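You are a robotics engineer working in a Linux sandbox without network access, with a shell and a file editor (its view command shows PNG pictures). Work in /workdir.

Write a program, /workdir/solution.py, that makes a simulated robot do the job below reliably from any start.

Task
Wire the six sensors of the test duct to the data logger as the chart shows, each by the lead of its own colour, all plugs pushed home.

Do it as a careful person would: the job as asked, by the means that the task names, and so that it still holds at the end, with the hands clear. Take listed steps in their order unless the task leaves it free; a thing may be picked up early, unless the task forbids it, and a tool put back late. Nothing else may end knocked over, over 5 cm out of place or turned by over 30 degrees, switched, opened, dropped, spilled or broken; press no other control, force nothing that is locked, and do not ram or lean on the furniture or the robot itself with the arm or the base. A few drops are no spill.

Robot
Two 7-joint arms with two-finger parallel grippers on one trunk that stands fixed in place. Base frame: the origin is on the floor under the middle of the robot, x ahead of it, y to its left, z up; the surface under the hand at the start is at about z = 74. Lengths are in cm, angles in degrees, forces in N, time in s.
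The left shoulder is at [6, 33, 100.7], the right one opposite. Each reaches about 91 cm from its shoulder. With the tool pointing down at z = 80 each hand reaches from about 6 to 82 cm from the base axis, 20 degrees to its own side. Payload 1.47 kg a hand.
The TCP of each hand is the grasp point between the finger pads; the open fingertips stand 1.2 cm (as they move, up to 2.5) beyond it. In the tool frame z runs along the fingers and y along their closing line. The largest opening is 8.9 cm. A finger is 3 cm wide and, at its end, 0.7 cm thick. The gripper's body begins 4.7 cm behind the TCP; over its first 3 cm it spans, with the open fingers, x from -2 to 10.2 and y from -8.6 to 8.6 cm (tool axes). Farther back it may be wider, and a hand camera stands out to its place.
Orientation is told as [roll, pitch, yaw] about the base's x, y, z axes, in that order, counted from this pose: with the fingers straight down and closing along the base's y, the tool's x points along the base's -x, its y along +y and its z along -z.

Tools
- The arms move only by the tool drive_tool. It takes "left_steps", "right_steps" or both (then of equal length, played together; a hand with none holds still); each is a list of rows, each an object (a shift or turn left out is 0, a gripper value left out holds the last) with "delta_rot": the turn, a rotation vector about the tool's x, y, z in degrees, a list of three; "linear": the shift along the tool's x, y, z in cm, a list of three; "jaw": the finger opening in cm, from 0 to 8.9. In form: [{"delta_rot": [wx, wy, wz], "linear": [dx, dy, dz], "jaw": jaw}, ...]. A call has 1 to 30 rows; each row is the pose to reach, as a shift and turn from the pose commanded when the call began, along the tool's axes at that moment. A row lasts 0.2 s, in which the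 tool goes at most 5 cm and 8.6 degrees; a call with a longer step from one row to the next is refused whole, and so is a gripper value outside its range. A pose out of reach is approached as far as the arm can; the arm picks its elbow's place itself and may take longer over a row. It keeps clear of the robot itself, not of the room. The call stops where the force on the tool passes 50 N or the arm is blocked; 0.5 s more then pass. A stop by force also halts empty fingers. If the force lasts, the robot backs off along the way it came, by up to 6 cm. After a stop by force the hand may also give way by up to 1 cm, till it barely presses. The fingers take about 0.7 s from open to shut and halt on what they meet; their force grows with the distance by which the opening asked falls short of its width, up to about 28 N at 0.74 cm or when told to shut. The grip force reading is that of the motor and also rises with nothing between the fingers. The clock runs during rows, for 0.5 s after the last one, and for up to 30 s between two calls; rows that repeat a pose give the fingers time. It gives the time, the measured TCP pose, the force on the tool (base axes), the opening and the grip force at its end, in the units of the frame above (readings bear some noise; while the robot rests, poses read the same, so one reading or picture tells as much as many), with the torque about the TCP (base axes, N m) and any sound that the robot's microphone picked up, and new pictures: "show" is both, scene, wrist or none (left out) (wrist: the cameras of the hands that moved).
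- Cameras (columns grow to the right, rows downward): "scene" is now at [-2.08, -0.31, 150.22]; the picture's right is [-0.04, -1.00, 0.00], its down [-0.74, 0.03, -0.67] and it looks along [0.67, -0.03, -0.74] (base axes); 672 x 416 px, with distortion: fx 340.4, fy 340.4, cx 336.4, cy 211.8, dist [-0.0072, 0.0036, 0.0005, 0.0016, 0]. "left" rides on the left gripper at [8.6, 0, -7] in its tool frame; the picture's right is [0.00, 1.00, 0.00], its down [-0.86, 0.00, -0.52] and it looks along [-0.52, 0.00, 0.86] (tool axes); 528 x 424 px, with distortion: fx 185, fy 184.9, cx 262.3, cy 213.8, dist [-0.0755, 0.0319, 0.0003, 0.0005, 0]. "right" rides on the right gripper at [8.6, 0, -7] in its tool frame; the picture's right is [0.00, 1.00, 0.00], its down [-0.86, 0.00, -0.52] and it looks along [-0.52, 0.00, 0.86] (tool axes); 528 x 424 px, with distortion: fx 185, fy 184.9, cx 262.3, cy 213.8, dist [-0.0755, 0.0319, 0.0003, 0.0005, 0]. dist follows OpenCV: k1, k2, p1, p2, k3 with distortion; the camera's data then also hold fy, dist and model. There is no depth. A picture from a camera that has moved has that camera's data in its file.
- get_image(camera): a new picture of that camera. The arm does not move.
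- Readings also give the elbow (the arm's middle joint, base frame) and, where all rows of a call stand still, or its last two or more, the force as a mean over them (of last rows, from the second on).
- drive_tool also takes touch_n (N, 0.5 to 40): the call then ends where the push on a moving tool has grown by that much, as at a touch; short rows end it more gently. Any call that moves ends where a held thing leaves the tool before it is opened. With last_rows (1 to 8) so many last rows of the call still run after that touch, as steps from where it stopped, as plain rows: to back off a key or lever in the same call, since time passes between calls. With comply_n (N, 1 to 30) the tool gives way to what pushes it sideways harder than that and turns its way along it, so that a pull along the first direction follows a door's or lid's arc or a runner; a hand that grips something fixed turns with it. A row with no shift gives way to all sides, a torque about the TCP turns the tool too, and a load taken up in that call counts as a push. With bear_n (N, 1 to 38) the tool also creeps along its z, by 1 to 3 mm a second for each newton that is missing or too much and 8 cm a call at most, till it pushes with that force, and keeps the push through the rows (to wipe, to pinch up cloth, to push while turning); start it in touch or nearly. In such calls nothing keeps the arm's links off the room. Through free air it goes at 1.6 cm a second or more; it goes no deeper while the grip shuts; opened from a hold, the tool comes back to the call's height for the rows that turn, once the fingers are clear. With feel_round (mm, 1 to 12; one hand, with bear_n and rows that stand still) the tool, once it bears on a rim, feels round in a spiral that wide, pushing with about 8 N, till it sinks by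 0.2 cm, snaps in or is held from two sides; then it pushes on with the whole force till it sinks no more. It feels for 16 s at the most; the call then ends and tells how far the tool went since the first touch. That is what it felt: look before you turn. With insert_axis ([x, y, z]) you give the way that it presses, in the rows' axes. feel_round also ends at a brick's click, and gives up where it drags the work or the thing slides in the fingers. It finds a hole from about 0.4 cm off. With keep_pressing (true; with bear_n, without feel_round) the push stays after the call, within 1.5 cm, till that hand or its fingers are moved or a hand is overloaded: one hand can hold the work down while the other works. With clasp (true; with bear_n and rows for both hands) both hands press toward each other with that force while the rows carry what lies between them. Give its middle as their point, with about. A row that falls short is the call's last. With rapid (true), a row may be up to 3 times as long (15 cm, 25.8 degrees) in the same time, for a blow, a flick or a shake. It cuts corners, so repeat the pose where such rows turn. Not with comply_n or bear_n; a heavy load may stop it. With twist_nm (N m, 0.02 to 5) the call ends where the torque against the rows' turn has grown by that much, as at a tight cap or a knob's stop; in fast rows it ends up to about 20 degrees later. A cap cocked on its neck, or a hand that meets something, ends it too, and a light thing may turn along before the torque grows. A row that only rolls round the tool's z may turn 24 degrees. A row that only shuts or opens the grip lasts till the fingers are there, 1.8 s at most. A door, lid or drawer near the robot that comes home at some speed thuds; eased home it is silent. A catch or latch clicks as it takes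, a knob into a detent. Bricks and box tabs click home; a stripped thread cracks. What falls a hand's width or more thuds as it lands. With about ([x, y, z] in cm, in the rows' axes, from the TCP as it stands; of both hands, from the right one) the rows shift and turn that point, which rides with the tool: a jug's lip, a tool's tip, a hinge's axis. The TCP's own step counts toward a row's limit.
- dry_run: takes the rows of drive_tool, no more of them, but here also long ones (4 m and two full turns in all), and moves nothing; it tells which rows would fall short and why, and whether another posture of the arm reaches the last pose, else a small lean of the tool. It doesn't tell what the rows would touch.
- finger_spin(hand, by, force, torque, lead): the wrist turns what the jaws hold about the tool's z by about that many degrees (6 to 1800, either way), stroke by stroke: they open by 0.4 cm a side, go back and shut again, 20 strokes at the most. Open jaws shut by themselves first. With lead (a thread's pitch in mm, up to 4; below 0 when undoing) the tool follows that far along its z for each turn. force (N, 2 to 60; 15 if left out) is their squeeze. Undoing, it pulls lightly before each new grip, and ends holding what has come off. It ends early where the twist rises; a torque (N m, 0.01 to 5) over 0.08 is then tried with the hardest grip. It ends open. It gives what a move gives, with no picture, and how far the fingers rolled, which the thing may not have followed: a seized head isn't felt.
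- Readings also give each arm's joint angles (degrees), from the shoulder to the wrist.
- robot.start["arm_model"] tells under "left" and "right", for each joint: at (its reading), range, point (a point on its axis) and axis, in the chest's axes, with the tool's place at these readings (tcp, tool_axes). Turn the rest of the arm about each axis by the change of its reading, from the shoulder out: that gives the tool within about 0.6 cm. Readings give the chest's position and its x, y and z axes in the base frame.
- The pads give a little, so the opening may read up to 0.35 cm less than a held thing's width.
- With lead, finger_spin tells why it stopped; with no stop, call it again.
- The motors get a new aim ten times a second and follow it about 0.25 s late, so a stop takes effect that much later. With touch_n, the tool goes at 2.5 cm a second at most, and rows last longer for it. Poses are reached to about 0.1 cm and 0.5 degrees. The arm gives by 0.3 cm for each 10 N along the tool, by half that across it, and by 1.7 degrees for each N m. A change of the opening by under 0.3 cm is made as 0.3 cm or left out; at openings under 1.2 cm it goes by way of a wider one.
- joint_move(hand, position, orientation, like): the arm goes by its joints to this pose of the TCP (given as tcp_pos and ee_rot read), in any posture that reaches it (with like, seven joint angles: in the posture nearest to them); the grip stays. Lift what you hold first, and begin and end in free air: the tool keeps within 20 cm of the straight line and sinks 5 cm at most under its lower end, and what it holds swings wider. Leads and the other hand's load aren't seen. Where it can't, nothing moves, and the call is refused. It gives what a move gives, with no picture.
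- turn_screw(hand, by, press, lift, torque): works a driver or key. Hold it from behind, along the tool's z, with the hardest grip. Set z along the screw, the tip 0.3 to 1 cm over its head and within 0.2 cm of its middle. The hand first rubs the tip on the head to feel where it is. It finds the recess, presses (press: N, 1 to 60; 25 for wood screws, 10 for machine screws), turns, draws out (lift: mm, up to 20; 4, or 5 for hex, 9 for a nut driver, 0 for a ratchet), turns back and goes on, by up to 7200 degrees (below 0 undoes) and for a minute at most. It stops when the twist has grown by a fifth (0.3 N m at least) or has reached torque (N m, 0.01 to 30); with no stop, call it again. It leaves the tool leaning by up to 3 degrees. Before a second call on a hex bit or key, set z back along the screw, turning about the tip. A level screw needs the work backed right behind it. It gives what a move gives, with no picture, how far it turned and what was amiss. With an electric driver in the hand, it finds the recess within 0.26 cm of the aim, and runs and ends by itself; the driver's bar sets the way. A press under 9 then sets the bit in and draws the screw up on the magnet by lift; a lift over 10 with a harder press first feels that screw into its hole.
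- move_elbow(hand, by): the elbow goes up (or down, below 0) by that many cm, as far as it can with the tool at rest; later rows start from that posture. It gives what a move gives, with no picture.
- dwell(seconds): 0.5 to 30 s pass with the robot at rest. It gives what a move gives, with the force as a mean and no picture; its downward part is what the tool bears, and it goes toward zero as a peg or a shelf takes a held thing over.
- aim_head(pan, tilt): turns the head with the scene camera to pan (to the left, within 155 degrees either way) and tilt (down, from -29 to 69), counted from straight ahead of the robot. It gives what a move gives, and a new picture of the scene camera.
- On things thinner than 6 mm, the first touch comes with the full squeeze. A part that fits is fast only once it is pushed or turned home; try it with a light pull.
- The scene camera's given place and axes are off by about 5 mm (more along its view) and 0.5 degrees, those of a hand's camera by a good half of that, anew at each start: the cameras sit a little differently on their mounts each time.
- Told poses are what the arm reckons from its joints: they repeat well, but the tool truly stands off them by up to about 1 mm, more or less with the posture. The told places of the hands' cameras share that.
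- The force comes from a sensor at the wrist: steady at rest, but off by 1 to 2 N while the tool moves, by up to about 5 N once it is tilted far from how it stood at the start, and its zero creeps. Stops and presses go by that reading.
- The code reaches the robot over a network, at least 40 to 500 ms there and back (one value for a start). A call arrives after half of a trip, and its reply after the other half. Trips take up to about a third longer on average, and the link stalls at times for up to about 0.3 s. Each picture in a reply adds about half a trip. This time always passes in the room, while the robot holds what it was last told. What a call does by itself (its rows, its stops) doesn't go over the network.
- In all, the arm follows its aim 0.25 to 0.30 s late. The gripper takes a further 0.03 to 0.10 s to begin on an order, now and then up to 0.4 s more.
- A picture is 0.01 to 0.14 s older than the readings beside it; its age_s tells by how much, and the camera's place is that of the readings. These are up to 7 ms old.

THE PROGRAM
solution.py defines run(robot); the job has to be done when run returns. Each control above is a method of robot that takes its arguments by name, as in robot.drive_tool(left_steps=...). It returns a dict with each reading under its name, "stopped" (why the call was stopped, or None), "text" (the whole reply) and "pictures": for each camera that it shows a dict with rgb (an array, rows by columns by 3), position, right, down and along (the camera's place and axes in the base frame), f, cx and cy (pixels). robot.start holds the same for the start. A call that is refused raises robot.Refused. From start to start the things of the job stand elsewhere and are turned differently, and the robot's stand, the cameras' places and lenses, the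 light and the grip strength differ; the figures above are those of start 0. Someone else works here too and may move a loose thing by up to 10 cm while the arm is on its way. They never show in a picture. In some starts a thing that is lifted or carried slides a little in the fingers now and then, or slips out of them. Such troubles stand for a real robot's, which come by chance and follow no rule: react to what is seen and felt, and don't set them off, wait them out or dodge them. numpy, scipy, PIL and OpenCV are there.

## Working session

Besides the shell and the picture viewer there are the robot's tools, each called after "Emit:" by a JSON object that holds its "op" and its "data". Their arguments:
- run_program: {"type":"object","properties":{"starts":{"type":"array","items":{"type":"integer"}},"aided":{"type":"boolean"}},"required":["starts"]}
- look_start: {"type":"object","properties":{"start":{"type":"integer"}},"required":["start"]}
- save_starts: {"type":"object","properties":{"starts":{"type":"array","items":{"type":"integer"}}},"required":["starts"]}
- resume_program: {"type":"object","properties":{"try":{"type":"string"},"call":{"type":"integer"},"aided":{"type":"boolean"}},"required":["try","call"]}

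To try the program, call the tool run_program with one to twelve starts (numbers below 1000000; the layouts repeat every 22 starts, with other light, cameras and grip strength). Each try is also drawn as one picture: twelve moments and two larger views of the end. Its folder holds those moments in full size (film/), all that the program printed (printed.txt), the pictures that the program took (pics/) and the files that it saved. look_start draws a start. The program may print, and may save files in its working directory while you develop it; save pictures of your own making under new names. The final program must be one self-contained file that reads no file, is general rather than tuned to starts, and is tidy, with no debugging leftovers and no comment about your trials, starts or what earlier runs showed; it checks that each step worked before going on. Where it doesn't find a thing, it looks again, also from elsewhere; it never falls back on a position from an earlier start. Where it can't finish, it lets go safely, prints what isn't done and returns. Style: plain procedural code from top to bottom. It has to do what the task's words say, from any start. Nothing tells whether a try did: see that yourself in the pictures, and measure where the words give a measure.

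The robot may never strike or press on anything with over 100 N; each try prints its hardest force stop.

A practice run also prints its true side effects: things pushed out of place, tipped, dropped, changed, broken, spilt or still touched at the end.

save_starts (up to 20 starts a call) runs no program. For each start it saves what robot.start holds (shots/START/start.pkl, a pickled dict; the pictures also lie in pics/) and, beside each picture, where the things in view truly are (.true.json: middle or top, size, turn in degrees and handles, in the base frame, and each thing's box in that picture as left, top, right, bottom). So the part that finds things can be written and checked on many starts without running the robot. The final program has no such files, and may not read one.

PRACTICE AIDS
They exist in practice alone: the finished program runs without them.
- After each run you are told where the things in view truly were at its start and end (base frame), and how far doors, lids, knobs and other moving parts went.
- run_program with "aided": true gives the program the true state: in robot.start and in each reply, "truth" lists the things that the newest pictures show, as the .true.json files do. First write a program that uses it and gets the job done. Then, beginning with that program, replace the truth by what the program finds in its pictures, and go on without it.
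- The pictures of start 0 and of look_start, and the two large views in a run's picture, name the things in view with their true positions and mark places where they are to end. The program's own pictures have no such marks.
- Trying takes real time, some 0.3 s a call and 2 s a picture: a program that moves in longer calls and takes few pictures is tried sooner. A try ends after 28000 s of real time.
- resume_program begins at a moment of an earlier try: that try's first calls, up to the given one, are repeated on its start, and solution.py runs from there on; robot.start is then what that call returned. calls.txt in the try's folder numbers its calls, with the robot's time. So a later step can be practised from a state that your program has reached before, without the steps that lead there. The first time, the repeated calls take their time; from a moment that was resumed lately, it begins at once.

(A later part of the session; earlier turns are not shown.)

View /tmp/v.png

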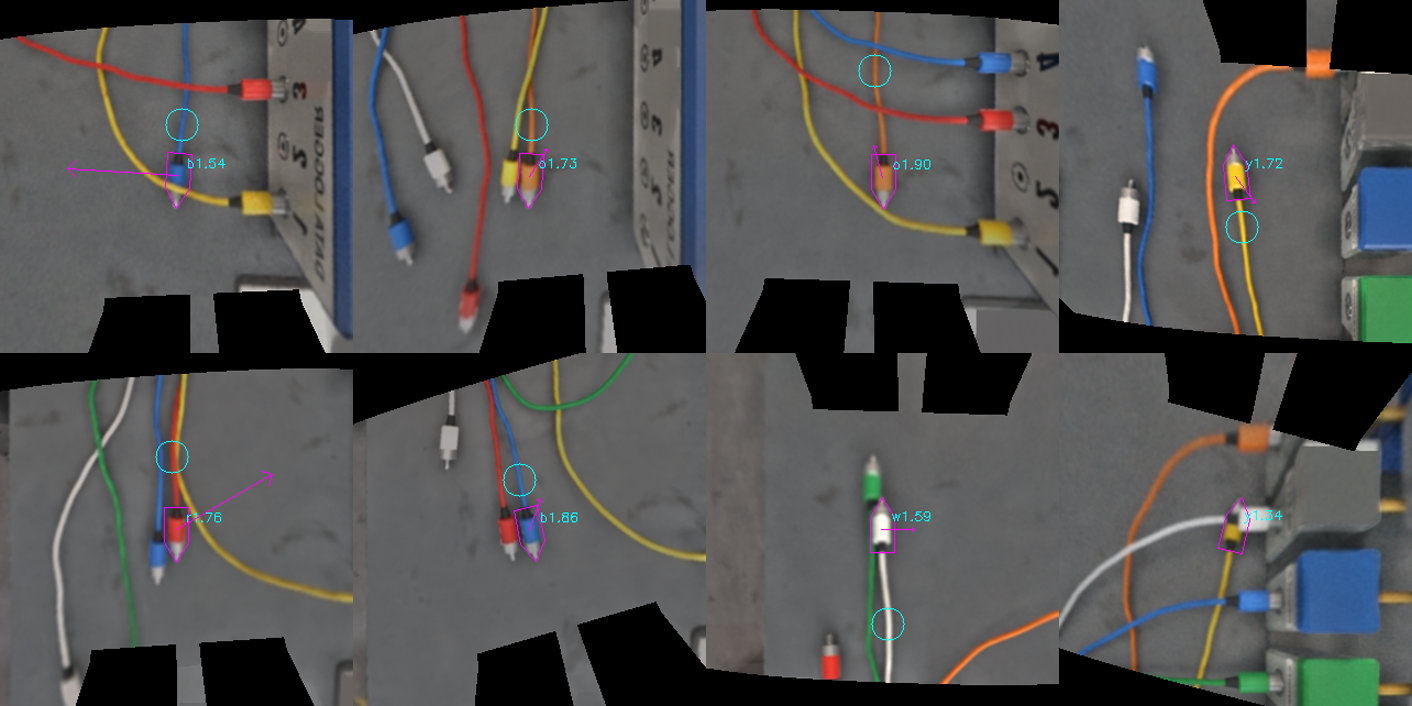

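```bash
cd /workdir; ls; ls runs | tail -20; wc -l src/*.py; cat src/10_base.py src/20_motion.py
```

```text
dev
pics
runs
shots
solution.py
src
start0
003_start0
004_start0
005_start0
006_start11
006_start14
006_start17
006_start4
007_start0
008_start0
008_start4
009_start0
009_start14
010_start14
011_start10
011_start14
011_start2
011_start20
011_start21
011_start5
   23 src/05_dev.py
  118 src/10_base.py
  156 src/20_motion.py
  187 src/30_rig.py
   79 src/40_chart.py
  140 src/50_plugs.py
  242 src/60_grasp.py
  109 src/70_insert.py
   59 src/80_check.py
  127 src/90_run.py
 1240 total
"""Wire six duct sensors to a data logger, each by the lead of its colour, as the chart shows."""
import cv2
import numpy as np
from scipy.optimize import least_squares
from scipy.spatial.transform import Rotation

HANDS = ('left', 'right')
SIDE = {'left': 1, 'right': -1}
UP = np.array([0.0, 0.0, 1.0])
TOOL_DOWN = np.diag([-1.0, 1.0, -1.0])

# The equipment, in cm. The rig's frame has its origin on the bench under the logger's last socket,
# its first axis into the front panels, its second to the left and its third up.
BENCH_Z = 74.0
SOCKET_HEIGHT = 5.0
SOCKET_LEFT = np.r_[4.2 * np.arange(7, -1, -1), -8.9 - 6.0 * np.arange(6)]
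CHANNELS = 8
LOGGER_TOP, SENSOR_TOP = 12.0, 10.0
HUES = {'red': (-40, 12), 'orange': (12, 38), 'yellow': (38, 90), 'green': (90, 178), 'blue': (178, 260)}
COLOURS = (*HUES, 'white')
PLUG_RADIUS, CORD_RADIUS = 0.74, 0.25
PIN_TIP = 2.7           # from the middle of the plug's coloured body
SEATED_DEPTH = 1.0      # of the pin's tip in its socket
PROUD = 0.5             # a plug that stands out this much further hasn't snapped in

TRAVEL_HEIGHT = 17.0    # of the TCP over the bench: the fingers clear all the equipment
CARRY_HEIGHT = 11.5     # a held plug clears those that are plugged in
JAW = 2.1               # the opening that goes round a plug
ELBOW_OUT = [-99, 60, 107, 99, -58, 100, -98]       # a parked arm's joints: all the bench is in easy reach


# ---------------------------------------------------------------- geometry and cameras

def heading(yaw):
    return np.array([np.cos(np.radians(yaw)), np.sin(np.radians(yaw)), 0.0])


def turned(yaw):
    return Rotation.from_euler('z', yaw, degrees=True).as_matrix()


def wrap(angle):
    return (angle + 180.0) % 360.0 - 180.0


def tool_axes(pose):
    """A pose is [x, y, z, yaw, lean, pitch]: the tool is pitched, then leant about its heading."""
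    return Rotation.from_euler('ZXY', pose[3:6], degrees=True).as_matrix() @ TOOL_DOWN


def rig_to_base(rig, points):
    """A rig is [x, y, z, yaw] of its frame."""
    return np.asarray(points, float) @ turned(rig[3]).T + rig[:3]


def base_to_rig(rig, points):
    return (np.asarray(points, float) - rig[:3]) @ turned(rig[3])


def camera(picture, mount=np.zeros(6)):
    """The picture's camera, corrected for how it really sits on its mount."""
    axes = np.column_stack([picture['right'], picture['down'], picture['along']])
    return {'rgb': picture['rgb'], 'position': picture['position'] + axes @ mount[:3],
            'axes': axes @ Rotation.from_rotvec(mount[3:], degrees=True).as_matrix(),
            'f': (picture['f'], picture.get('fy', picture['f'])), 'centre': (picture['cx'], picture['cy']),
            'dist': picture.get('dist', np.zeros(5))}


def project(cam, points):
    """Pixel of each point; far outside the picture for a point that isn't in front of the camera."""
    q = (np.asarray(points, float) - cam['position']) @ cam['axes']
    depth = np.maximum(q[..., 2], 1e-3)
    x, y = np.clip(q[..., 0] / depth, -3, 3), np.clip(q[..., 1] / depth, -3, 3)
    k1, k2, p1, p2, k3 = cam['dist']
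    r2 = x * x + y * y
    gain = 1 + r2 * (k1 + r2 * (k2 + r2 * k3))
    u = cam['f'][0] * (x * gain + 2 * p1 * x * y + p2 * (r2 + 2 * x * x)) + cam['centre'][0]
    v = cam['f'][1] * (y * gain + p1 * (r2 + 2 * y * y) + 2 * p2 * x * y) + cam['centre'][1]
    return np.where(((q[..., 2] > 0.5) & (r2 < 6))[..., None], np.stack([u, v], -1), -1000.0)


def in_picture(cam, pixels, margin=2):
    rows, columns = cam['rgb'].shape[:2]
    u, v = pixels[..., 0], pixels[..., 1]
    return (u > margin) & (u < columns - 1 - margin) & (v > margin) & (v < rows - 1 - margin)


def sample(image, pixels):
    """The image's values at these pixels, interpolated."""
    table = pixels.reshape(-1, pixels.shape[-2], 2).astype(np.float32)
    values = cv2.remap(image.astype(np.float32), table, None, cv2.INTER_LINEAR, borderMode=cv2.BORDER_REPLICATE)
    return values.reshape(pixels.shape[:-1] + image.shape[2:])


def plane_points(corner, across, down, width, height, cell):
    columns, rows = np.meshgrid(np.arange(round(width / cell) + 1), np.arange(round(height / cell) + 1))
    return corner + cell * (columns[..., None] * np.asarray(across) + rows[..., None] * np.asarray(down))


def rectify(cam, points):
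    """What the camera shows at a grid of points, and where it shows anything."""
    pixels = project(cam, points).astype(np.float32)
    image = cv2.remap(cam['rgb'].astype(np.float32), pixels[..., 0], pixels[..., 1], cv2.INTER_CUBIC,
                      borderMode=cv2.BORDER_REPLICATE)
    return np.clip(image, 0, 255), in_picture(cam, pixels)


def chroma(rgb):
    return rgb.max(-1) - rgb.min(-1)


def ramp(value, low, high):
    return np.clip((value - low) / (high - low), 0, 1)


def hue_of(rgb):
    red, green, blue = np.moveaxis(rgb, -1, 0)
    return (np.degrees(np.arctan2(np.sqrt(3) * (green - blue), 2 * red - green - blue)) + 70) % 360 - 70


# ---------------------------------------------------------------- moving the arms

def measured(world, hand):
    """The tool's place and axes as last read."""
    reply = world['reply']
    axes = Rotation.from_euler('xyz', reply[hand + '_ee_rot'], degrees=True).as_matrix() @ TOOL_DOWN
    return np.array(reply[hand + '_tcp_pos'], float), axes


def adopt_measured(world, hand):
    """Take the measured pose as the commanded one, keeping count of whole turns."""
    place, axes = measured(world, hand)
    angles = Rotation.from_matrix(axes @ TOOL_DOWN).as_euler('ZXY', degrees=True)
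    before = world['pose'][hand][3]
    angles[0] = before + wrap(angles[0] - before)
    world['pose'][hand] = np.r_[place, angles]


def force(world, hand):
    return np.array(world['reply'][hand + '_ft_force'], float)


def pose_error(world, hand, pose):
    place, axes = measured(world, hand)
    turn = np.degrees(Rotation.from_matrix(axes.T @ tool_axes(pose)).magnitude())
    return np.linalg.norm(place - pose[:3]), turn


def subdivide(start, waypoints, step, turn):
    poses = []
    for goal in waypoints:
        angle = np.linalg.norm(goal[3:] - start[3:])
        count = max(1, int(np.ceil(max(np.linalg.norm(goal[:3] - start[:3]) / step, angle / turn) - 1e-6)))
        poses += [start + (goal - start) * k / count for k in range(1, count + 1)]
        start = goal
    return poses


def as_rows(start, poses, jaw=None):
    axes = tool_axes(start)
    rows = []
    for pose in poses:
        row = {'linear': (axes.T @ (pose[:3] - start[:3])).tolist(),
               'delta_rot': Rotation.from_matrix(axes.T @ tool_axes(pose)).as_rotvec(degrees=True).tolist()}
        if jaw is not None:
            row['jaw'] = float(jaw)
        rows.append(row)
    return rows


def drive(robot, world, paths, step=4.5, turn=7.8, jaw=None, rest=0, show=None, **options):
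    """Lead each hand through its waypoints; rest adds rows at the last one. Tells why it stopped, or None."""
    poses = {hand: subdivide(world['pose'][hand], [np.array(p, float) for p in path], step, turn)
             for hand, path in paths.items()}
    count = max(len(p) for p in poses.values()) + rest
    poses = {hand: p + p[-1:] * (count - len(p)) for hand, p in poses.items()}
    first = 0
    while first < count:
        last = min(count, first + 30)
        while any(abs(q[3] - world['pose'][hand][3]) > 160 for hand, p in poses.items() for q in p[first:last]):
            last -= 1
        call = {hand + '_steps': as_rows(world['pose'][hand], p[first:last], jaw) for hand, p in poses.items()}
        if show and last == count:
            call['show'] = show
        world['reply'] = robot.drive_tool(**call, **options)
        for hand, p in poses.items():
            world['pose'][hand] = p[last - 1].copy()
            if world['reply']['stopped']:
                adopt_measured(world, hand)
        trace(world, poses, last)  # DEV
        if world['reply']['stopped']:
            return world['reply']['stopped']
        first = last
    return None


def move(robot, world, paths, exact=False, **options):
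    """A drive through free air; exact adds a second one for what the first has missed."""
    stopped = drive(robot, world, paths, **options)
    for hand in paths:
        adopt_measured(world, hand)
    for hand, path in paths.items():
        off, turn = pose_error(world, hand, np.array(path[-1], float))
        if not stopped and (off > 3 or turn > 8):
            stopped = 'the arm fell short'
        elif not stopped and exact and (off > 0.06 or turn > 0.5):
            stopped = move(robot, world, {hand: path[-1:]})
    return stopped


def in_reach(robot, world, hand, waypoints):
    start = world['pose'][hand]
    poses = subdivide(start, waypoints, 30, 60)
    return 'every row is in reach' in robot.dry_run(**{hand + '_steps': as_rows(start, poses)})['text']


def set_jaw(robot, world, hand, jaw):
    """Open or shut the fingers in place and tell the opening that results."""
    drive(robot, world, {hand: [world['pose'][hand]]}, jaw=jaw, rest=1)
    return world['reply'][hand + '_gripper_width']


def shifted(pose, shift):
    return np.r_[pose[:3] + shift, pose[3:]]


def backed(pose, distance):
    """The pose drawn back along the fingers."""
    return shifted(pose, -distance * tool_axes(pose)[:, 2])


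def at_height(pose, z):
    return np.r_[pose[:2], z, pose[3:]]


def rig_pose(rig, depth, left, height, yaw=0.0, pitch=0.0):
    return np.r_[rig_to_base(rig, [depth, left, height]), rig[3] + yaw, 0.0, pitch]


def rise(robot, world, hand):
    """Draw the hand back along its fingers to the travelling height."""
    pose = world['pose'][hand]
    climb = BENCH_Z + TRAVEL_HEIGHT - pose[2]
    if climb > 0.5:
        move(robot, world, {hand: [backed(pose, climb / -tool_axes(pose)[2, 2])]})


def park(robot, world, hands):
    """Up, then out to the side, where the arms hide nothing of the bench from the head."""
    poses = {hand: np.array([48, 60 * SIDE[hand], BENCH_Z + 28, 75 * SIDE[hand], 0, 0]) for hand in hands}
    for hand in hands:
        rise(robot, world, hand)
    move(robot, world, {hand: [poses[hand]] for hand in hands})
    for hand in hands:
        if np.abs(np.array(world['reply'][hand + '_joint angles']) - ELBOW_OUT).max() > 20:
            try:
                world['reply'] = robot.joint_move(hand=hand, position=poses[hand][:3].tolist(),
                                                  orientation=[0, 0, float(poses[hand][3])], like=ELBOW_OUT)
                world['pose'][hand] = poses[hand]
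                adopt_measured(world, hand)
                print('  posture', hand, world['reply'][hand + '_joint angles'], world['reply']['stopped'])  # DEV
            except robot.Refused as refusal:
                print(f'The {hand} arm keeps its posture: {refusal}')


def look(robot, world, name):
    """The newest picture of this camera; a new one if the last reply brought none."""
    picture = world['reply'].get('pictures', {}).get(name)
    if picture is None:
        picture = robot.get_image(camera=name)['pictures'][name]
    if name in HANDS:
        picture['tool'] = measured(world, name)
    keep(world, name, picture)  # DEV
    return picture
```

```bash
cd /workdir; cat src/60_grasp.py
```

```text
# ---------------------------------------------------------------- taking a plug from the bench

def hand_outline(jaw):
    """Points on the fingers, the gripper's body and the hand camera, in the tool's frame."""
    points = []
    for z in np.arange(2.5, -12.1, -0.68):
        wide = np.interp(-z, [-2.5, 0, 4.3], [jaw / 2 + 0.7, jaw / 2 + 1.5, 6.4])
        thick = np.interp(-z, [1, 4.3], [1.5, 2.2])
        points += [[x, y, z] for x in np.array([-1, 0, 1]) * np.interp(-z, [1, 4.3], [1.5, 0.7]) for y in (-wide, wide)]
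        points += [[x, y, z] for x in (-thick, thick) for y in np.linspace(-1, 1, 7) * min(wide, 4)]
    points += [[x, y, z] for x in (5, 7.5, 10.2) for y in (-2.4, -1, 0, 1, 2.4) for z in (-4.7, -7, -10)]
    return np.array(points + [[-5.7, y, z] for y in (-2.5, 0, 2.5) for z in (-8.6, -11)])


def clearance(world, hand, poses, jaw=JAW):
    """The least gap between the hand in these poses and the logger, the sensors and what is plugged in."""
    boxes = [[[0, -3.2, -1], [14, 32.5, LOGGER_TOP]], [[0, -41.2, -1], [14, -3.2, SENSOR_TOP]]]
    for end in world['ends']:
        if end['done']:
            middle = np.array([-2.1, SOCKET_LEFT[end['socket']], SOCKET_HEIGHT])
            boxes.append([middle - [2.1, 0.75, 0.75], middle + [2.1, 0.75, 0.75]])
    boxes, outline = np.array(boxes), hand_outline(jaw)
    points = base_to_rig(world['rig'][hand], np.concatenate([pose[:3] + outline @ tool_axes(pose).T for pose in poses]))
    gaps = np.maximum(boxes[:, 0] - points[:, None], points[:, None] - boxes[:, 1])
    return np.linalg.norm(np.maximum(gaps, 0), axis=-1).min()


def hand_yaw(hand, yaw):
    """The same heading, counted the way round that this hand's wrist can turn."""
    return wrap(yaw - 140 * SIDE[hand]) + 140 * SIDE[hand]


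def bench_pose(rig, place, angles, jaw):
    """The pose with the fingertips on the bench and their middle line through a plug's axis at place."""
    axes = tool_axes(np.r_[0, 0, 0, angles])
    tips = np.array([[x, side * (jaw / 2 + 0.7), 2.5] for x in (-1.5, 1.5) for side in (1, -1)])
    height = -(tips @ axes[2]).min()
    return np.r_[place[:2] - axes[:2, 2] * (PLUG_RADIUS - height) / axes[2, 2], rig[2] + height, angles]


def grasp_pose(world, hand, spot, pitch=-5):
    """The most upright pose round a plug or cord at spot (x, y, yaw) that keeps the hand off the rig, or None."""
    place = spot[:2] - 0.15 * heading(spot[2])[:2]
    for lean, slant in [(lean, pitch) for lean in (0, 5, -5, 10, -10, 14, -14)] + [(0, -11), (8, -11), (-8, -11)]:
        pose = bench_pose(world['rig'][hand], place, [hand_yaw(hand, spot[2]), lean, slant], JAW)
        if clearance(world, hand, [backed(pose, back) for back in (0, 1.5, 3, 5.5)]) > 0.45:
            return pose
    return None


def hover_pose(world, hand, spot):
    return np.r_[spot[:2], world['rig'][hand][2] + TRAVEL_HEIGHT, hand_yaw(hand, spot[2]), 0, -5]


def on_open_bench(world, hand, spot):
    """Whether a plug at this spot would lie on the bench, with room to spare for the hand."""
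    rig = world['rig'][hand]
    depth, left, _ = base_to_rig(rig, np.r_[spot[:2], rig[2]])
    nearer = spot + 0.8 * heading(rig[3])
    return -29 < depth < -5 and -55 < left < 45 and grasp_pose(world, hand, nearer) is not None


def feel_down(robot, world, hand, pose, height, touch=3):
    """Lower the open fingers to this height over a pose, or till they touch. Tells the height reached."""
    if not move(robot, world, {hand: [backed(pose, 1.9)]}, exact=True):
        drive(robot, world, {hand: [backed(pose, height)]}, step=0.28, touch_n=touch)
    return measured(world, hand)[0][2] - pose[2]


def holding(world, hand):
    return 1.1 < world['reply'][hand + '_gripper_width'] < 1.7


def put_down(robot, world, hand, pose):
    """Lay the held plug on the bench at a grasp's pose and let go."""
    height = world['rig'][hand][2] + CARRY_HEIGHT
    if holding(world, hand):
        move(robot, world, {hand: [at_height(world['pose'][hand], height), backed(pose, height - pose[2]),
                                   backed(pose, 2.0)]}, step=3)
    if holding(world, hand) and pose_error(world, hand, pose)[0] < 3:
        drive(robot, world, {hand: [pose]}, step=0.3, touch_n=3)
    set_jaw(robot, world, hand, JAW)


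def rake(robot, world, hand, plug, view):
    """With shut, slanting fingers, draw the cord of a plug that lies too near the rig out on to the open bench."""
    rig = world['rig'][hand]
    inward = heading(rig[3])
    for spot in trace_cord(view, plug):
        across = heading(spot[2] + 90) * np.sign(heading(spot[2] + 90) @ inward + 1e-6)
        depth, left, _ = base_to_rig(rig, np.r_[spot[:2], rig[2]] + (2.4 - across @ inward) * across)
        start = bench_pose(rig, rig_to_base(rig, [min(depth, -1.15), left, 0]),
                           [rig[3] + 90 * SIDE[hand], -39 * SIDE[hand], 0], 0)
        if depth < 1.0 and clearance(world, hand, [backed(start, up) for up in (0, 2, 4, 7)], 0) > 0.1:
            break
    else:
        return False
    way = -(across + inward) / np.linalg.norm(across + inward)
    needed = next((k for k in np.arange(1, 9, 0.5) if on_open_bench(world, hand, plug['pose'] + k * way)), 9)
    length = needed + 0.2 * np.linalg.norm(spot[:2] - plug['pose'][:2]) + 0.3
    print('  rake', spot.round(1), round(depth, 1), needed, (length * way).round(1))  # DEV
    if not move(robot, world, {hand: [backed(start, 16), backed(start, 3)]}, jaw=0):
        low = backed(start, feel_down(robot, world, hand, start, -0.4) + 0.05)
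        drive(robot, world, {hand: [low, shifted(low, length * way)]}, step=0.6, rest=1)
        move(robot, world, {hand: [shifted(world['pose'][hand], UP - 1.2 * way)]})
    return True


def towing_shift(world, hand, plug, view, pose):
    """The shift, backward or sideways, that takes a plug to the clearest spot by a clear way; or None."""
    others, spot = clutter(view, plug['colour']), plug['pose']
    shifts = np.array([reach * heading(spot[2] + turn) for reach in (3, 4.5, 6, 8, 10) for turn in range(90, 271, 15)])
    costs = read_view(view, others, spot + shifts, patch((-2.4, 2.6), (0.1, 2.7))).mean(1)
    for part in (0.35, 0.7):
        costs += 0.2 * read_view(view, others, spot + part * shifts, patch((-5, 2), (0.1, 0.7))).mean(1)
    for shift in shifts[np.argsort(costs + 0.003 * np.linalg.norm(shifts, axis=1))[:30]]:
        if on_open_bench(world, hand, spot + shift) and clearance(
                world, hand, [backed(shifted(pose, part * shift), 1) for part in (0.3, 0.6, 1)]) > 0.3:
            return shift
    return None


def tow(robot, world, hand, plug, view):
    """Pinch the plug's cord where it lies clear and draw the plug to a clearer spot. Tells whether it did."""
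    others, choices = clutter(view, plug['colour']), []
    for k, spot in enumerate(trace_cord(view, plug)):
        pose = grasp_pose(world, hand, spot, 0)
        if pose is not None:
            choices.append((read_view(view, others, spot, patch((-1.9, 1.9), (0.1, 1.9))).mean() + 0.006 * k, pose))
    for cost, pose in sorted(choices, key=lambda choice: choice[0])[:1]:
        shift = towing_shift(world, hand, plug, view, pose)
        print('  tow', round(float(cost), 2), pose.round(1), shift)  # DEV
        rise(robot, world, hand)
        if shift is None or move(robot, world, {hand: [backed(pose, 13), backed(pose, 4)]}, jaw=JAW):
            return False
        height = feel_down(robot, world, hand, pose, -0.3, 6)
        width = set_jaw(robot, world, hand, 0) if height < 0.7 else 0
        print('  pinched', round(height, 2), width)  # DEV
        if width > 0.15:
            goal = shifted(pose, shift)
            drive(robot, world, {hand: [backed(pose, 1.2), backed(goal, 1.2), backed(goal, 0.6)]}, step=0.8, rest=1)
        set_jaw(robot, world, hand, JAW)
        return width > 0.15
    return False


def nudge(robot, world, hand, plug, view):
    """Straddle a crowded plug, above the cords, and shove it aside to where the bench is clearer."""
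    def busy(along, across):
        spots = patch(along, across, 0.15)
        values = read_view(view, view['busy'], plug['pose'], spots)[0]
        return np.array([values[spots[:, 1] > 0].mean(), values[spots[:, 1] < 0].mean()])

    pose = grasp_pose(world, hand, plug['pose'])
    shoves = np.array([2.3 * heading(plug['pose'][2] + turn) for turn in (90, -90)])
    costs = busy((-2, 2), (0.95, 1.9)) + busy((-2.5, 2.5), (1.9, 3.9))
    costs += [3 * (not on_open_bench(world, hand, plug['pose'] + shove)) for shove in shoves]
    shove = shoves[costs.argmin()]
    if pose is None or costs.min() >= 3:
        return False
    for along in sorted((0, -1.6, 1.6, -2.8, 2.8),
                        key=lambda along: busy((along - 1.6, along + 1.6), (1.0, 1.8)).sum() + 0.12 * abs(along))[:2]:
        start = shifted(pose, along * heading(plug['pose'][2]))
        if clearance(world, hand, [backed(start, 0.7), backed(shifted(start, shove), 0.7)]) < 0.3:
            continue
        rise(robot, world, hand)
        move(robot, world, {hand: [backed(start, 13), backed(start, 4)]}, jaw=JAW)
        height = feel_down(robot, world, hand, start, 0.7, 6)
        print('  nudge', costs.round(2), along, round(height, 2))  # DEV
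        if height < 1.0:
            low = backed(start, height + 0.05)
            drive(robot, world, {hand: [low, shifted(low, shove)]}, step=0.4, rest=1)
            return True
    return False


def look_from_above(robot, world, hand, plug):
    """Find the plug again near where it was seen, from over it or else from nearer the robot. Gives it and the view."""
    rise(robot, world, hand)
    for aside in (0, 7):
        pose = shifted(hover_pose(world, hand, plug['pose']), -aside * heading(world['rig'][hand][3]))
        move(robot, world, {hand: [pose]}, jaw=JAW, rest=1, show='wrist')
        found, view = locate(robot, world, hand, plug, 12)
        if found:
            return found, view
    world['phantoms'].append(plug)
    return None, view


def close_on_plug(robot, world, hand, plug, view, pitch, bold):
    """Feel down round the plug and grip it. With another lead in the way only if bold, and then above its cord.

    Gives the grip, with the pin's tip in the tool's frame, or None.
    """
    pose = grasp_pose(world, hand, plug['pose'], pitch)
    crowded = read_view(view, view['busy'], plug['pose'], patch((-1.8, 1.5), (1.0, 1.7), 0.14)).mean() > 0.03
    print('  grasp', None if pose is None else pose.round(2), 'beside', round(float(read_view(view, view['busy'], plug['pose'], patch((-1.8, 1.5), (1.0, 1.7), 0.14)).mean()), 3))  # DEV
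    if pose is None or (crowded and not bold):
        return None
    touched = feel_down(robot, world, hand, pose, -0.3, 6 if bold else 3)
    print('  touched', round(touched, 2), 'crowded', crowded)  # DEV
    if touched > (0.6 if bold else 0.25):
        return None
    crowded |= touched > 0.25
    drive(robot, world, {hand: [backed(pose, max(0.42 if crowded else 0.08, touched + 0.1))]})
    width = set_jaw(robot, world, hand, 0)
    print('  width', width, force(world, hand))  # DEV
    if not 1.25 < width < (1.52 if crowded else 1.62):
        set_jaw(robot, world, hand, JAW)
        return None
    place, axes = measured(world, hand)
    tip = np.r_[plug['pose'][:2], world['rig'][hand][2] + PLUG_RADIUS] + PIN_TIP * heading(plug['pose'][2])
    return {'tip': (axes.T @ (tip - place)) * [1, 0, 1], 'pitch': pose[5], 'from': pose, 'crowded': crowded}


def pick_up(robot, world, hand, plug, style):
    """Look at the plug from above and from close by, get it clear of the rig and of other leads, and grip it."""
    clearings = 0
    for _ in range(6):
        plug, wide_view = look_from_above(robot, world, hand, plug)
        if plug is None:
            return None
        pose = grasp_pose(world, hand, plug['pose'], style['pitch'])
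        if pose is None:
            if not (tow(robot, world, hand, plug, wide_view) or rake(robot, world, hand, plug, wide_view)):
                return None
            continue
        if move(robot, world, {hand: [backed(pose, 13), backed(pose, 5.5)]}, rest=1, show='wrist'):
            return None
        found, view = locate(robot, world, hand, plug, 1.5)
        if found is None or abs(wrap(found['pose'][2] - plug['pose'][2])) > 15:
            continue
        grip = close_on_plug(robot, world, hand, found, view, style['pitch'], clearings >= 2)
        if grip:
            return {**style, **grip}
        for clear in (tow, nudge) if clearings % 2 == 0 else (nudge, tow):
            if clear(robot, world, hand, plug, wide_view):
                break
        clearings += 1
    return None
```

```bash
cd /workdir; cat src/50_plugs.py src/70_insert.py
```

```text
# ---------------------------------------------------------------- finding the plugs

def bench_view(cam, rig, middle, size, cell, jaw=None, height=PLUG_RADIUS):
    """A level map of what the camera shows around middle: each lead colour, dark spots, and what is in sight."""
    corner = np.array([middle[0] - size[0] / 2, middle[1] - size[1] / 2, rig[2] + height])
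    points = plane_points(corner, [1, 0, 0], [0, 1, 0], size[0], size[1], cell)
    image, seen = rectify(cam, points)
    if jaw is not None:
        seen &= ~hidden_by_hand(cam, points, jaw)
    depth, left, _ = np.moveaxis(base_to_rig(rig, points), -1, 0)
    bench = seen & (depth < -1) & (depth > -31) & (np.abs(left + 5) < 55)
    if bench.sum() < 100:
        bench = seen | ~seen.any()
    image = cv2.GaussianBlur(image, (0, 0), 0.07 / cell)
    balanced = image / (np.median(image[bench], 0) + 1)
    grey = np.where(seen, np.clip(100 * balanced.mean(-1), 0, 255), 100).astype(np.uint8)
    broad = cv2.morphologyEx(grey, cv2.MORPH_OPEN, np.ones((2 * round(1.4 / cell) + 1,) * 2, np.uint8))
    ground = np.maximum(cv2.medianBlur(grey, 2 * round(2.6 / cell) + 1), broad)
    shade = balanced / (ground[..., None] / 100 + 0.02)
    vivid, hue = chroma(shade), hue_of(shade)
    maps = {name: vivid * ramp(hue, low - 3, low + 3) * ramp(hue, high + 3, high - 3)
            for name, (low, high) in HUES.items()}
    maps['white'] = np.clip(shade.min(-1) - 1 - vivid, 0, None)
    for name, amount in maps.items():
        full = max(0.3, 0.85 * cv2.GaussianBlur(amount, (0, 0), 0.3 / cell)[bench].max())
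        maps[name] = ramp(amount, 0.08, full) * seen
    busy = np.maximum(ramp(vivid, 0.2, 0.45), ramp(shade.min(-1), 1.2, 1.5))
    return {'corner': corner[:2], 'cell': cell, 'eye': cam['position'], 'seen': seen, 'depth': depth, 'left': left,
            'shade': shade,  # DEV
            'maps': maps, 'dark': ramp(shade.mean(-1), 0.95, 0.5) * seen, 'busy': busy * seen}


def read_view(view, layer, poses, spots):
    """A map's values at spots (along, across) of a plug in each of these poses (x, y, yaw)."""
    poses = np.atleast_2d(poses)
    cos, sin = np.cos(np.radians(poses[:, 2:])), np.sin(np.radians(poses[:, 2:]))
    places = np.stack([poses[:, :1] + cos * spots[:, 0] - sin * spots[:, 1],
                       poses[:, 1:2] + sin * spots[:, 0] + cos * spots[:, 1]], -1)
    return sample(layer, (places - view['corner']) / view['cell'])


def patch(along, across, step=0.2):
    """Spots that fill a box (along: from, to) and its mirror image (across: from, to) about a plug's axis."""
    rows, columns = (np.linspace(low, high, max(1, round((high - low) / step) + 1)) for low, high in (along, across))
    return np.array([[row, side * column] for row in rows for column in columns for side in (1, -1)])


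def plug_scores(view, colour, poses):
    """How well a coloured body, a dark boot and the start of a cord fit at these poses of the body's middle."""
    def mean(layer, along, across):
        return read_view(view, layer, poses, patch(along, across)).mean(1)
    tint = view['maps'][colour]
    body = mean(tint, (-1.0, 1.0), (0.1, 0.65)) - 0.7 * mean(tint, (-1.0, 1.0), (0.9, 1.5))
    ends = mean(tint, (-2.0, -1.3), (0.1, 0.7)) + (colour != 'white') * mean(tint, (1.3, 1.9), (0.1, 0.7))
    boot = mean(view['dark'], (-1.95, -1.25), (0.0, 0.25)) - 0.5 * mean(view['dark'], (-1.95, -1.25), (0.6, 1.0))
    cord = mean(tint, (-3.4, -2.4), (0.05, 0.1)) - mean(tint, (-3.4, -2.4), (0.5, 0.9))
    collar = mean(view['maps']['white'], (1.3, 2.3), (0.0, 0.25))
    return body - 0.3 * ends + 0.6 * boot + 0.35 * cord + 0.25 * collar


def fit_plug(view, colour, pose, spans):
    """The best pose near this one, sought in ever finer steps (cm, degrees), and its score."""
    for shift, turn, turns in spans:
        steps = np.arange(-2, 3) * shift
        poses = pose + np.stack(np.meshgrid(steps, steps, np.arange(-turns, turns + 1) * turn), -1).reshape(-1, 3)
        scores = plug_scores(view, colour, poses)
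        pose = poses[scores.argmax()]
    return np.r_[pose[:2], wrap(pose[2])], float(scores.max())


def distinct(plugs, apart):
    """The clearest of each group of sightings that show one and the same plug."""
    plugs = sorted(plugs, key=lambda plug: -plug['score'])
    boots = [plug['pose'][:2] - 1.6 * heading(plug['pose'][2])[:2] for plug in plugs]
    return [plug for k, plug in enumerate(plugs)
            if all(other['colour'] != plug['colour'] or np.linalg.norm(boots[k] - boot) > apart
                   for other, boot in zip(plugs[:k], boots))]


def find_plugs(view, colour, least):
    """Loose plugs of this colour in the view, the clearest first, each with its pose (x, y, yaw) and score."""
    cell = view['cell']
    blobs = cv2.GaussianBlur(view['maps'][colour].astype(np.float32), (0, 0), 0.55 / cell)
    peaks = blobs == cv2.dilate(blobs, np.ones((2 * round(0.8 / cell) + 1,) * 2, np.uint8))
    fixtures = (view['depth'] > 0.2) & (view['left'] > -43) & (view['left'] < 34) | (view['depth'] < -34)
    rows, columns = np.nonzero(peaks & (blobs > 0.3) & ~fixtures)
    plugs = []
    for k in np.argsort(-blobs[rows, columns])[:30]:
        place = view['corner'] + cell * np.array([columns[k], rows[k]])
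        pose, score = fit_plug(view, colour, np.r_[place, 0], [(0.3, 18, 10)])
        if score > 0.7 * least:
            pose, score = fit_plug(view, colour, pose, [(0.12, 5, 3), (0.04, 1.5, 3)])
        if score > least:
            plugs.append({'colour': colour, 'pose': pose, 'score': score})
    return distinct(plugs, 2.2)


def trace_cord(view, plug):
    """Poses along the plug's cord, a centimetre apart, as far as it can be followed."""
    pose = plug['pose'] - np.r_[3.5 * heading(plug['pose'][2])[:2], 0]
    poses = []
    for _ in range(22):
        options = pose + np.array([[0, 0, turn] for turn in range(-35, 36, 5)])
        fits = read_view(view, view['maps'][plug['colour']], options, patch((-2.6, -0.4), (0.0, 0.2))).mean(1)
        if fits.max() < 0.15:
            break
        pose = options[fits.argmax()]
        pose = pose - np.r_[heading(pose[2])[:2], 0]
        poses.append(pose)
    return poses


def loose_in_view(world, view, colours, least):
    """The plugs of these colours in the view, but for those that sit in their sockets."""
    rig, eye = world['rig']['left'], view['eye']
    plugs = [plug for colour in colours for plug in find_plugs(view, colour, least)]
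    for end in world['ends']:
        place = rig_to_base(rig, [SEATED_DEPTH - PIN_TIP, SOCKET_LEFT[end['socket']], SOCKET_HEIGHT])
        image = eye + (place - eye) * (eye[2] - rig[2] - PLUG_RADIUS) / (eye[2] - place[2])
        plugs = [plug for plug in plugs if not (end['done'] and plug['colour'] == end['colour']
                                                and np.linalg.norm(plug['pose'][:2] - image[:2]) < 2.2)]
    return plugs


def locate(robot, world, hand, plug, radius):
    """The plug as the hand's camera shows it within radius of where it was seen, or None; and the view."""
    cam, near = camera(look(robot, world, hand), world['mount'][hand]), plug['pose'][:2]
    view = bench_view(cam, world['rig'][hand], near, (2 * radius + 16,) * 2, 0.1, JAW)
    plugs = [other for other in loose_in_view(world, view, [plug['colour']], 1.05)
             if np.linalg.norm(other['pose'][:2] - near) < radius]
    print('  locate', plug['colour'], [(p['pose'].round(2).tolist(), round(p['score'], 2)) for p in plugs])  # DEV
    return max(plugs, key=lambda other: other['score'], default=None), view


def clutter(view, colour):
    """A map of the other leads, in which what is out of sight counts a little as well."""
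    others = np.max([layer for name, layer in view['maps'].items() if name != colour], 0)
    return np.maximum(ramp(others, 0.2, 0.6), 0.05 * ~view['seen'])


# ---------------------------------------------------------------- plugging in

def socket_pose(rig, socket, grip, depth, offset=(0.0, 0.0)):
    """The pose that has the held pin's tip this deep in a socket, offset to the left and upward."""
    pose = np.r_[0, 0, 0, rig[3], grip['lean'], grip['pitch']]
    tip = rig_to_base(rig, [depth, SOCKET_LEFT[socket] + offset[0], SOCKET_HEIGHT + 0.08 + offset[1]])
    return shifted(pose, tip - tool_axes(pose) @ grip['tip'])


def tip_place(world, hand, grip):
    place, axes = measured(world, hand)
    return base_to_rig(world['rig'][hand], place + axes @ grip['tip'])


def socket_style(robot, world, hand, socket):
    """How this hand has to slant to push into a socket with reach to spare, or None if it can't."""
    if (hand, socket) not in world['styles']:
        rig = world['rig'][hand]
        away = np.sign(socket_points(rig)[socket][1] - 33 * SIDE[hand])
        world['styles'][hand, socket] = None
        for lean, pitch in ((0, -5), (12, -5), (22, -5), (26, -10)):
            style = {'lean': lean * away, 'pitch': pitch, 'tip': np.array([-2.85, 0, 2.0])}
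            if in_reach(robot, world, hand, [shifted(socket_pose(rig, socket, style, -4), 6 * UP),
                                             socket_pose(rig, socket, style, -1), socket_pose(rig, socket, style, 4.5)]):
                world['styles'][hand, socket] = style
                break
    return world['styles'][hand, socket]


def snapped(world):
    return 'snap' in world['reply']['text']


def find_hole(robot, world, hand, socket, grip):
    """Touch the panel with the pin and press lightly here and there till it sinks in."""
    rig = world['rig'][hand]
    offset = np.array([world['aside'][hand], 0.0])
    touched = drive(robot, world, {hand: [socket_pose(rig, socket, grip, 1.6, offset)]}, step=0.2, touch_n=3)
    face = tip_place(world, hand, grip)[0]
    print('  face', round(face, 2), force(world, hand), bool(touched))  # DEV
    if snapped(world):
        return True
    if not touched or not holding(world, hand) or face < -1.0:
        return False
    path = []
    for spot in offset + 0.36 * np.array([(0, 0), (0, 1), (0, -1), (1, 0), (-1, 0), (0, 2), (0, -2), (1, 1), (-1, 1),
                                          (1, -1), (-1, -1), (0, 3), (0, -3)]):
        path += [socket_pose(rig, socket, grip, face - 0.4, spot)] * bool(path) * 2
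        drive(robot, world, {hand: path + [socket_pose(rig, socket, grip, face + 0.75, spot)]}, step=0.25, rest=1)
        sunk = tip_place(world, hand, grip)[0] - face
        print('  probe', spot.round(2), round(sunk, 2), force(world, hand))  # DEV
        if not holding(world, hand):
            return False
        if snapped(world) or sunk > 0.1:
            return True
        face = min(face, face + sunk)
        path = [socket_pose(rig, socket, grip, face - 0.4, spot)] * 2
    return False


def push_home(robot, world, hand):
    """Push on along the socket, harder and harder, till the plug snaps in."""
    inward = heading(world['rig'][hand][3])
    for advance in [0.5] + [0.25] * 8:
        if snapped(world) or -force(world, hand) @ inward > 42 or not holding(world, hand):
            break
        if drive(robot, world, {hand: [shifted(world['pose'][hand], advance * inward)]}, step=0.2, rest=1):
            break
        print('  push', base_to_rig(world['rig'][hand], measured(world, hand)[0]).round(2), force(world, hand), snapped(world))  # DEV
    return snapped(world)


def let_go(robot, world, hand):
    """Take the push off, open the fingers and draw them clear."""
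    place = measured(world, hand)[0]
    drive(robot, world, {hand: [np.r_[place, world['pose'][hand][3:]]]}, step=0.5)
    set_jaw(robot, world, hand, JAW)
    rise(robot, world, hand)


def withdraw(robot, world, hand, grip):
    """Draw a plug that didn't go home back from the panel and lay it down where it can be taken anew."""
    depth = tip_place(world, hand, grip)[0]
    if depth > -2:
        move(robot, world, {hand: [shifted(world['pose'][hand], -(depth + 4) * heading(world['rig'][hand][3]))]}, step=0.5)
    put_down(robot, world, hand, grip['from'])


def plug_in(robot, world, hand, socket, grip):
    """Carry the held plug to its socket and push it home; if that fails, lay it down again."""
    rig, start = world['rig'][hand], world['pose'][hand]
    height = rig[2] + CARRY_HEIGHT
    before = socket_pose(rig, socket, grip, -1.3, (world['aside'][hand], 0))
    above = at_height(socket_pose(rig, socket, grip, -3.0), height)
    stopped = move(robot, world, {hand: [backed(start, 2), backed(start, height - start[2]), above,
                                         shifted(before, UP - 0.5 * heading(rig[3])), before]},
                   step=3, exact=True, rest=1, show='wrist', **({'touch_n': 6} if grip['crowded'] else {}))
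    look(robot, world, hand)  # DEV
    if (not stopped and holding(world, hand) and find_hole(robot, world, hand, socket, grip)
            and push_home(robot, world, hand)):
        found = tip_place(world, hand, grip) - [0, SOCKET_LEFT[socket], SOCKET_HEIGHT]
        print('  seated', hand, socket, found.round(2))  # DEV
        world['aside'][hand] += 0.6 * (found[1] - world['aside'][hand])
        let_go(robot, world, hand)
        return True
    withdraw(robot, world, hand, grip)
    return False
```

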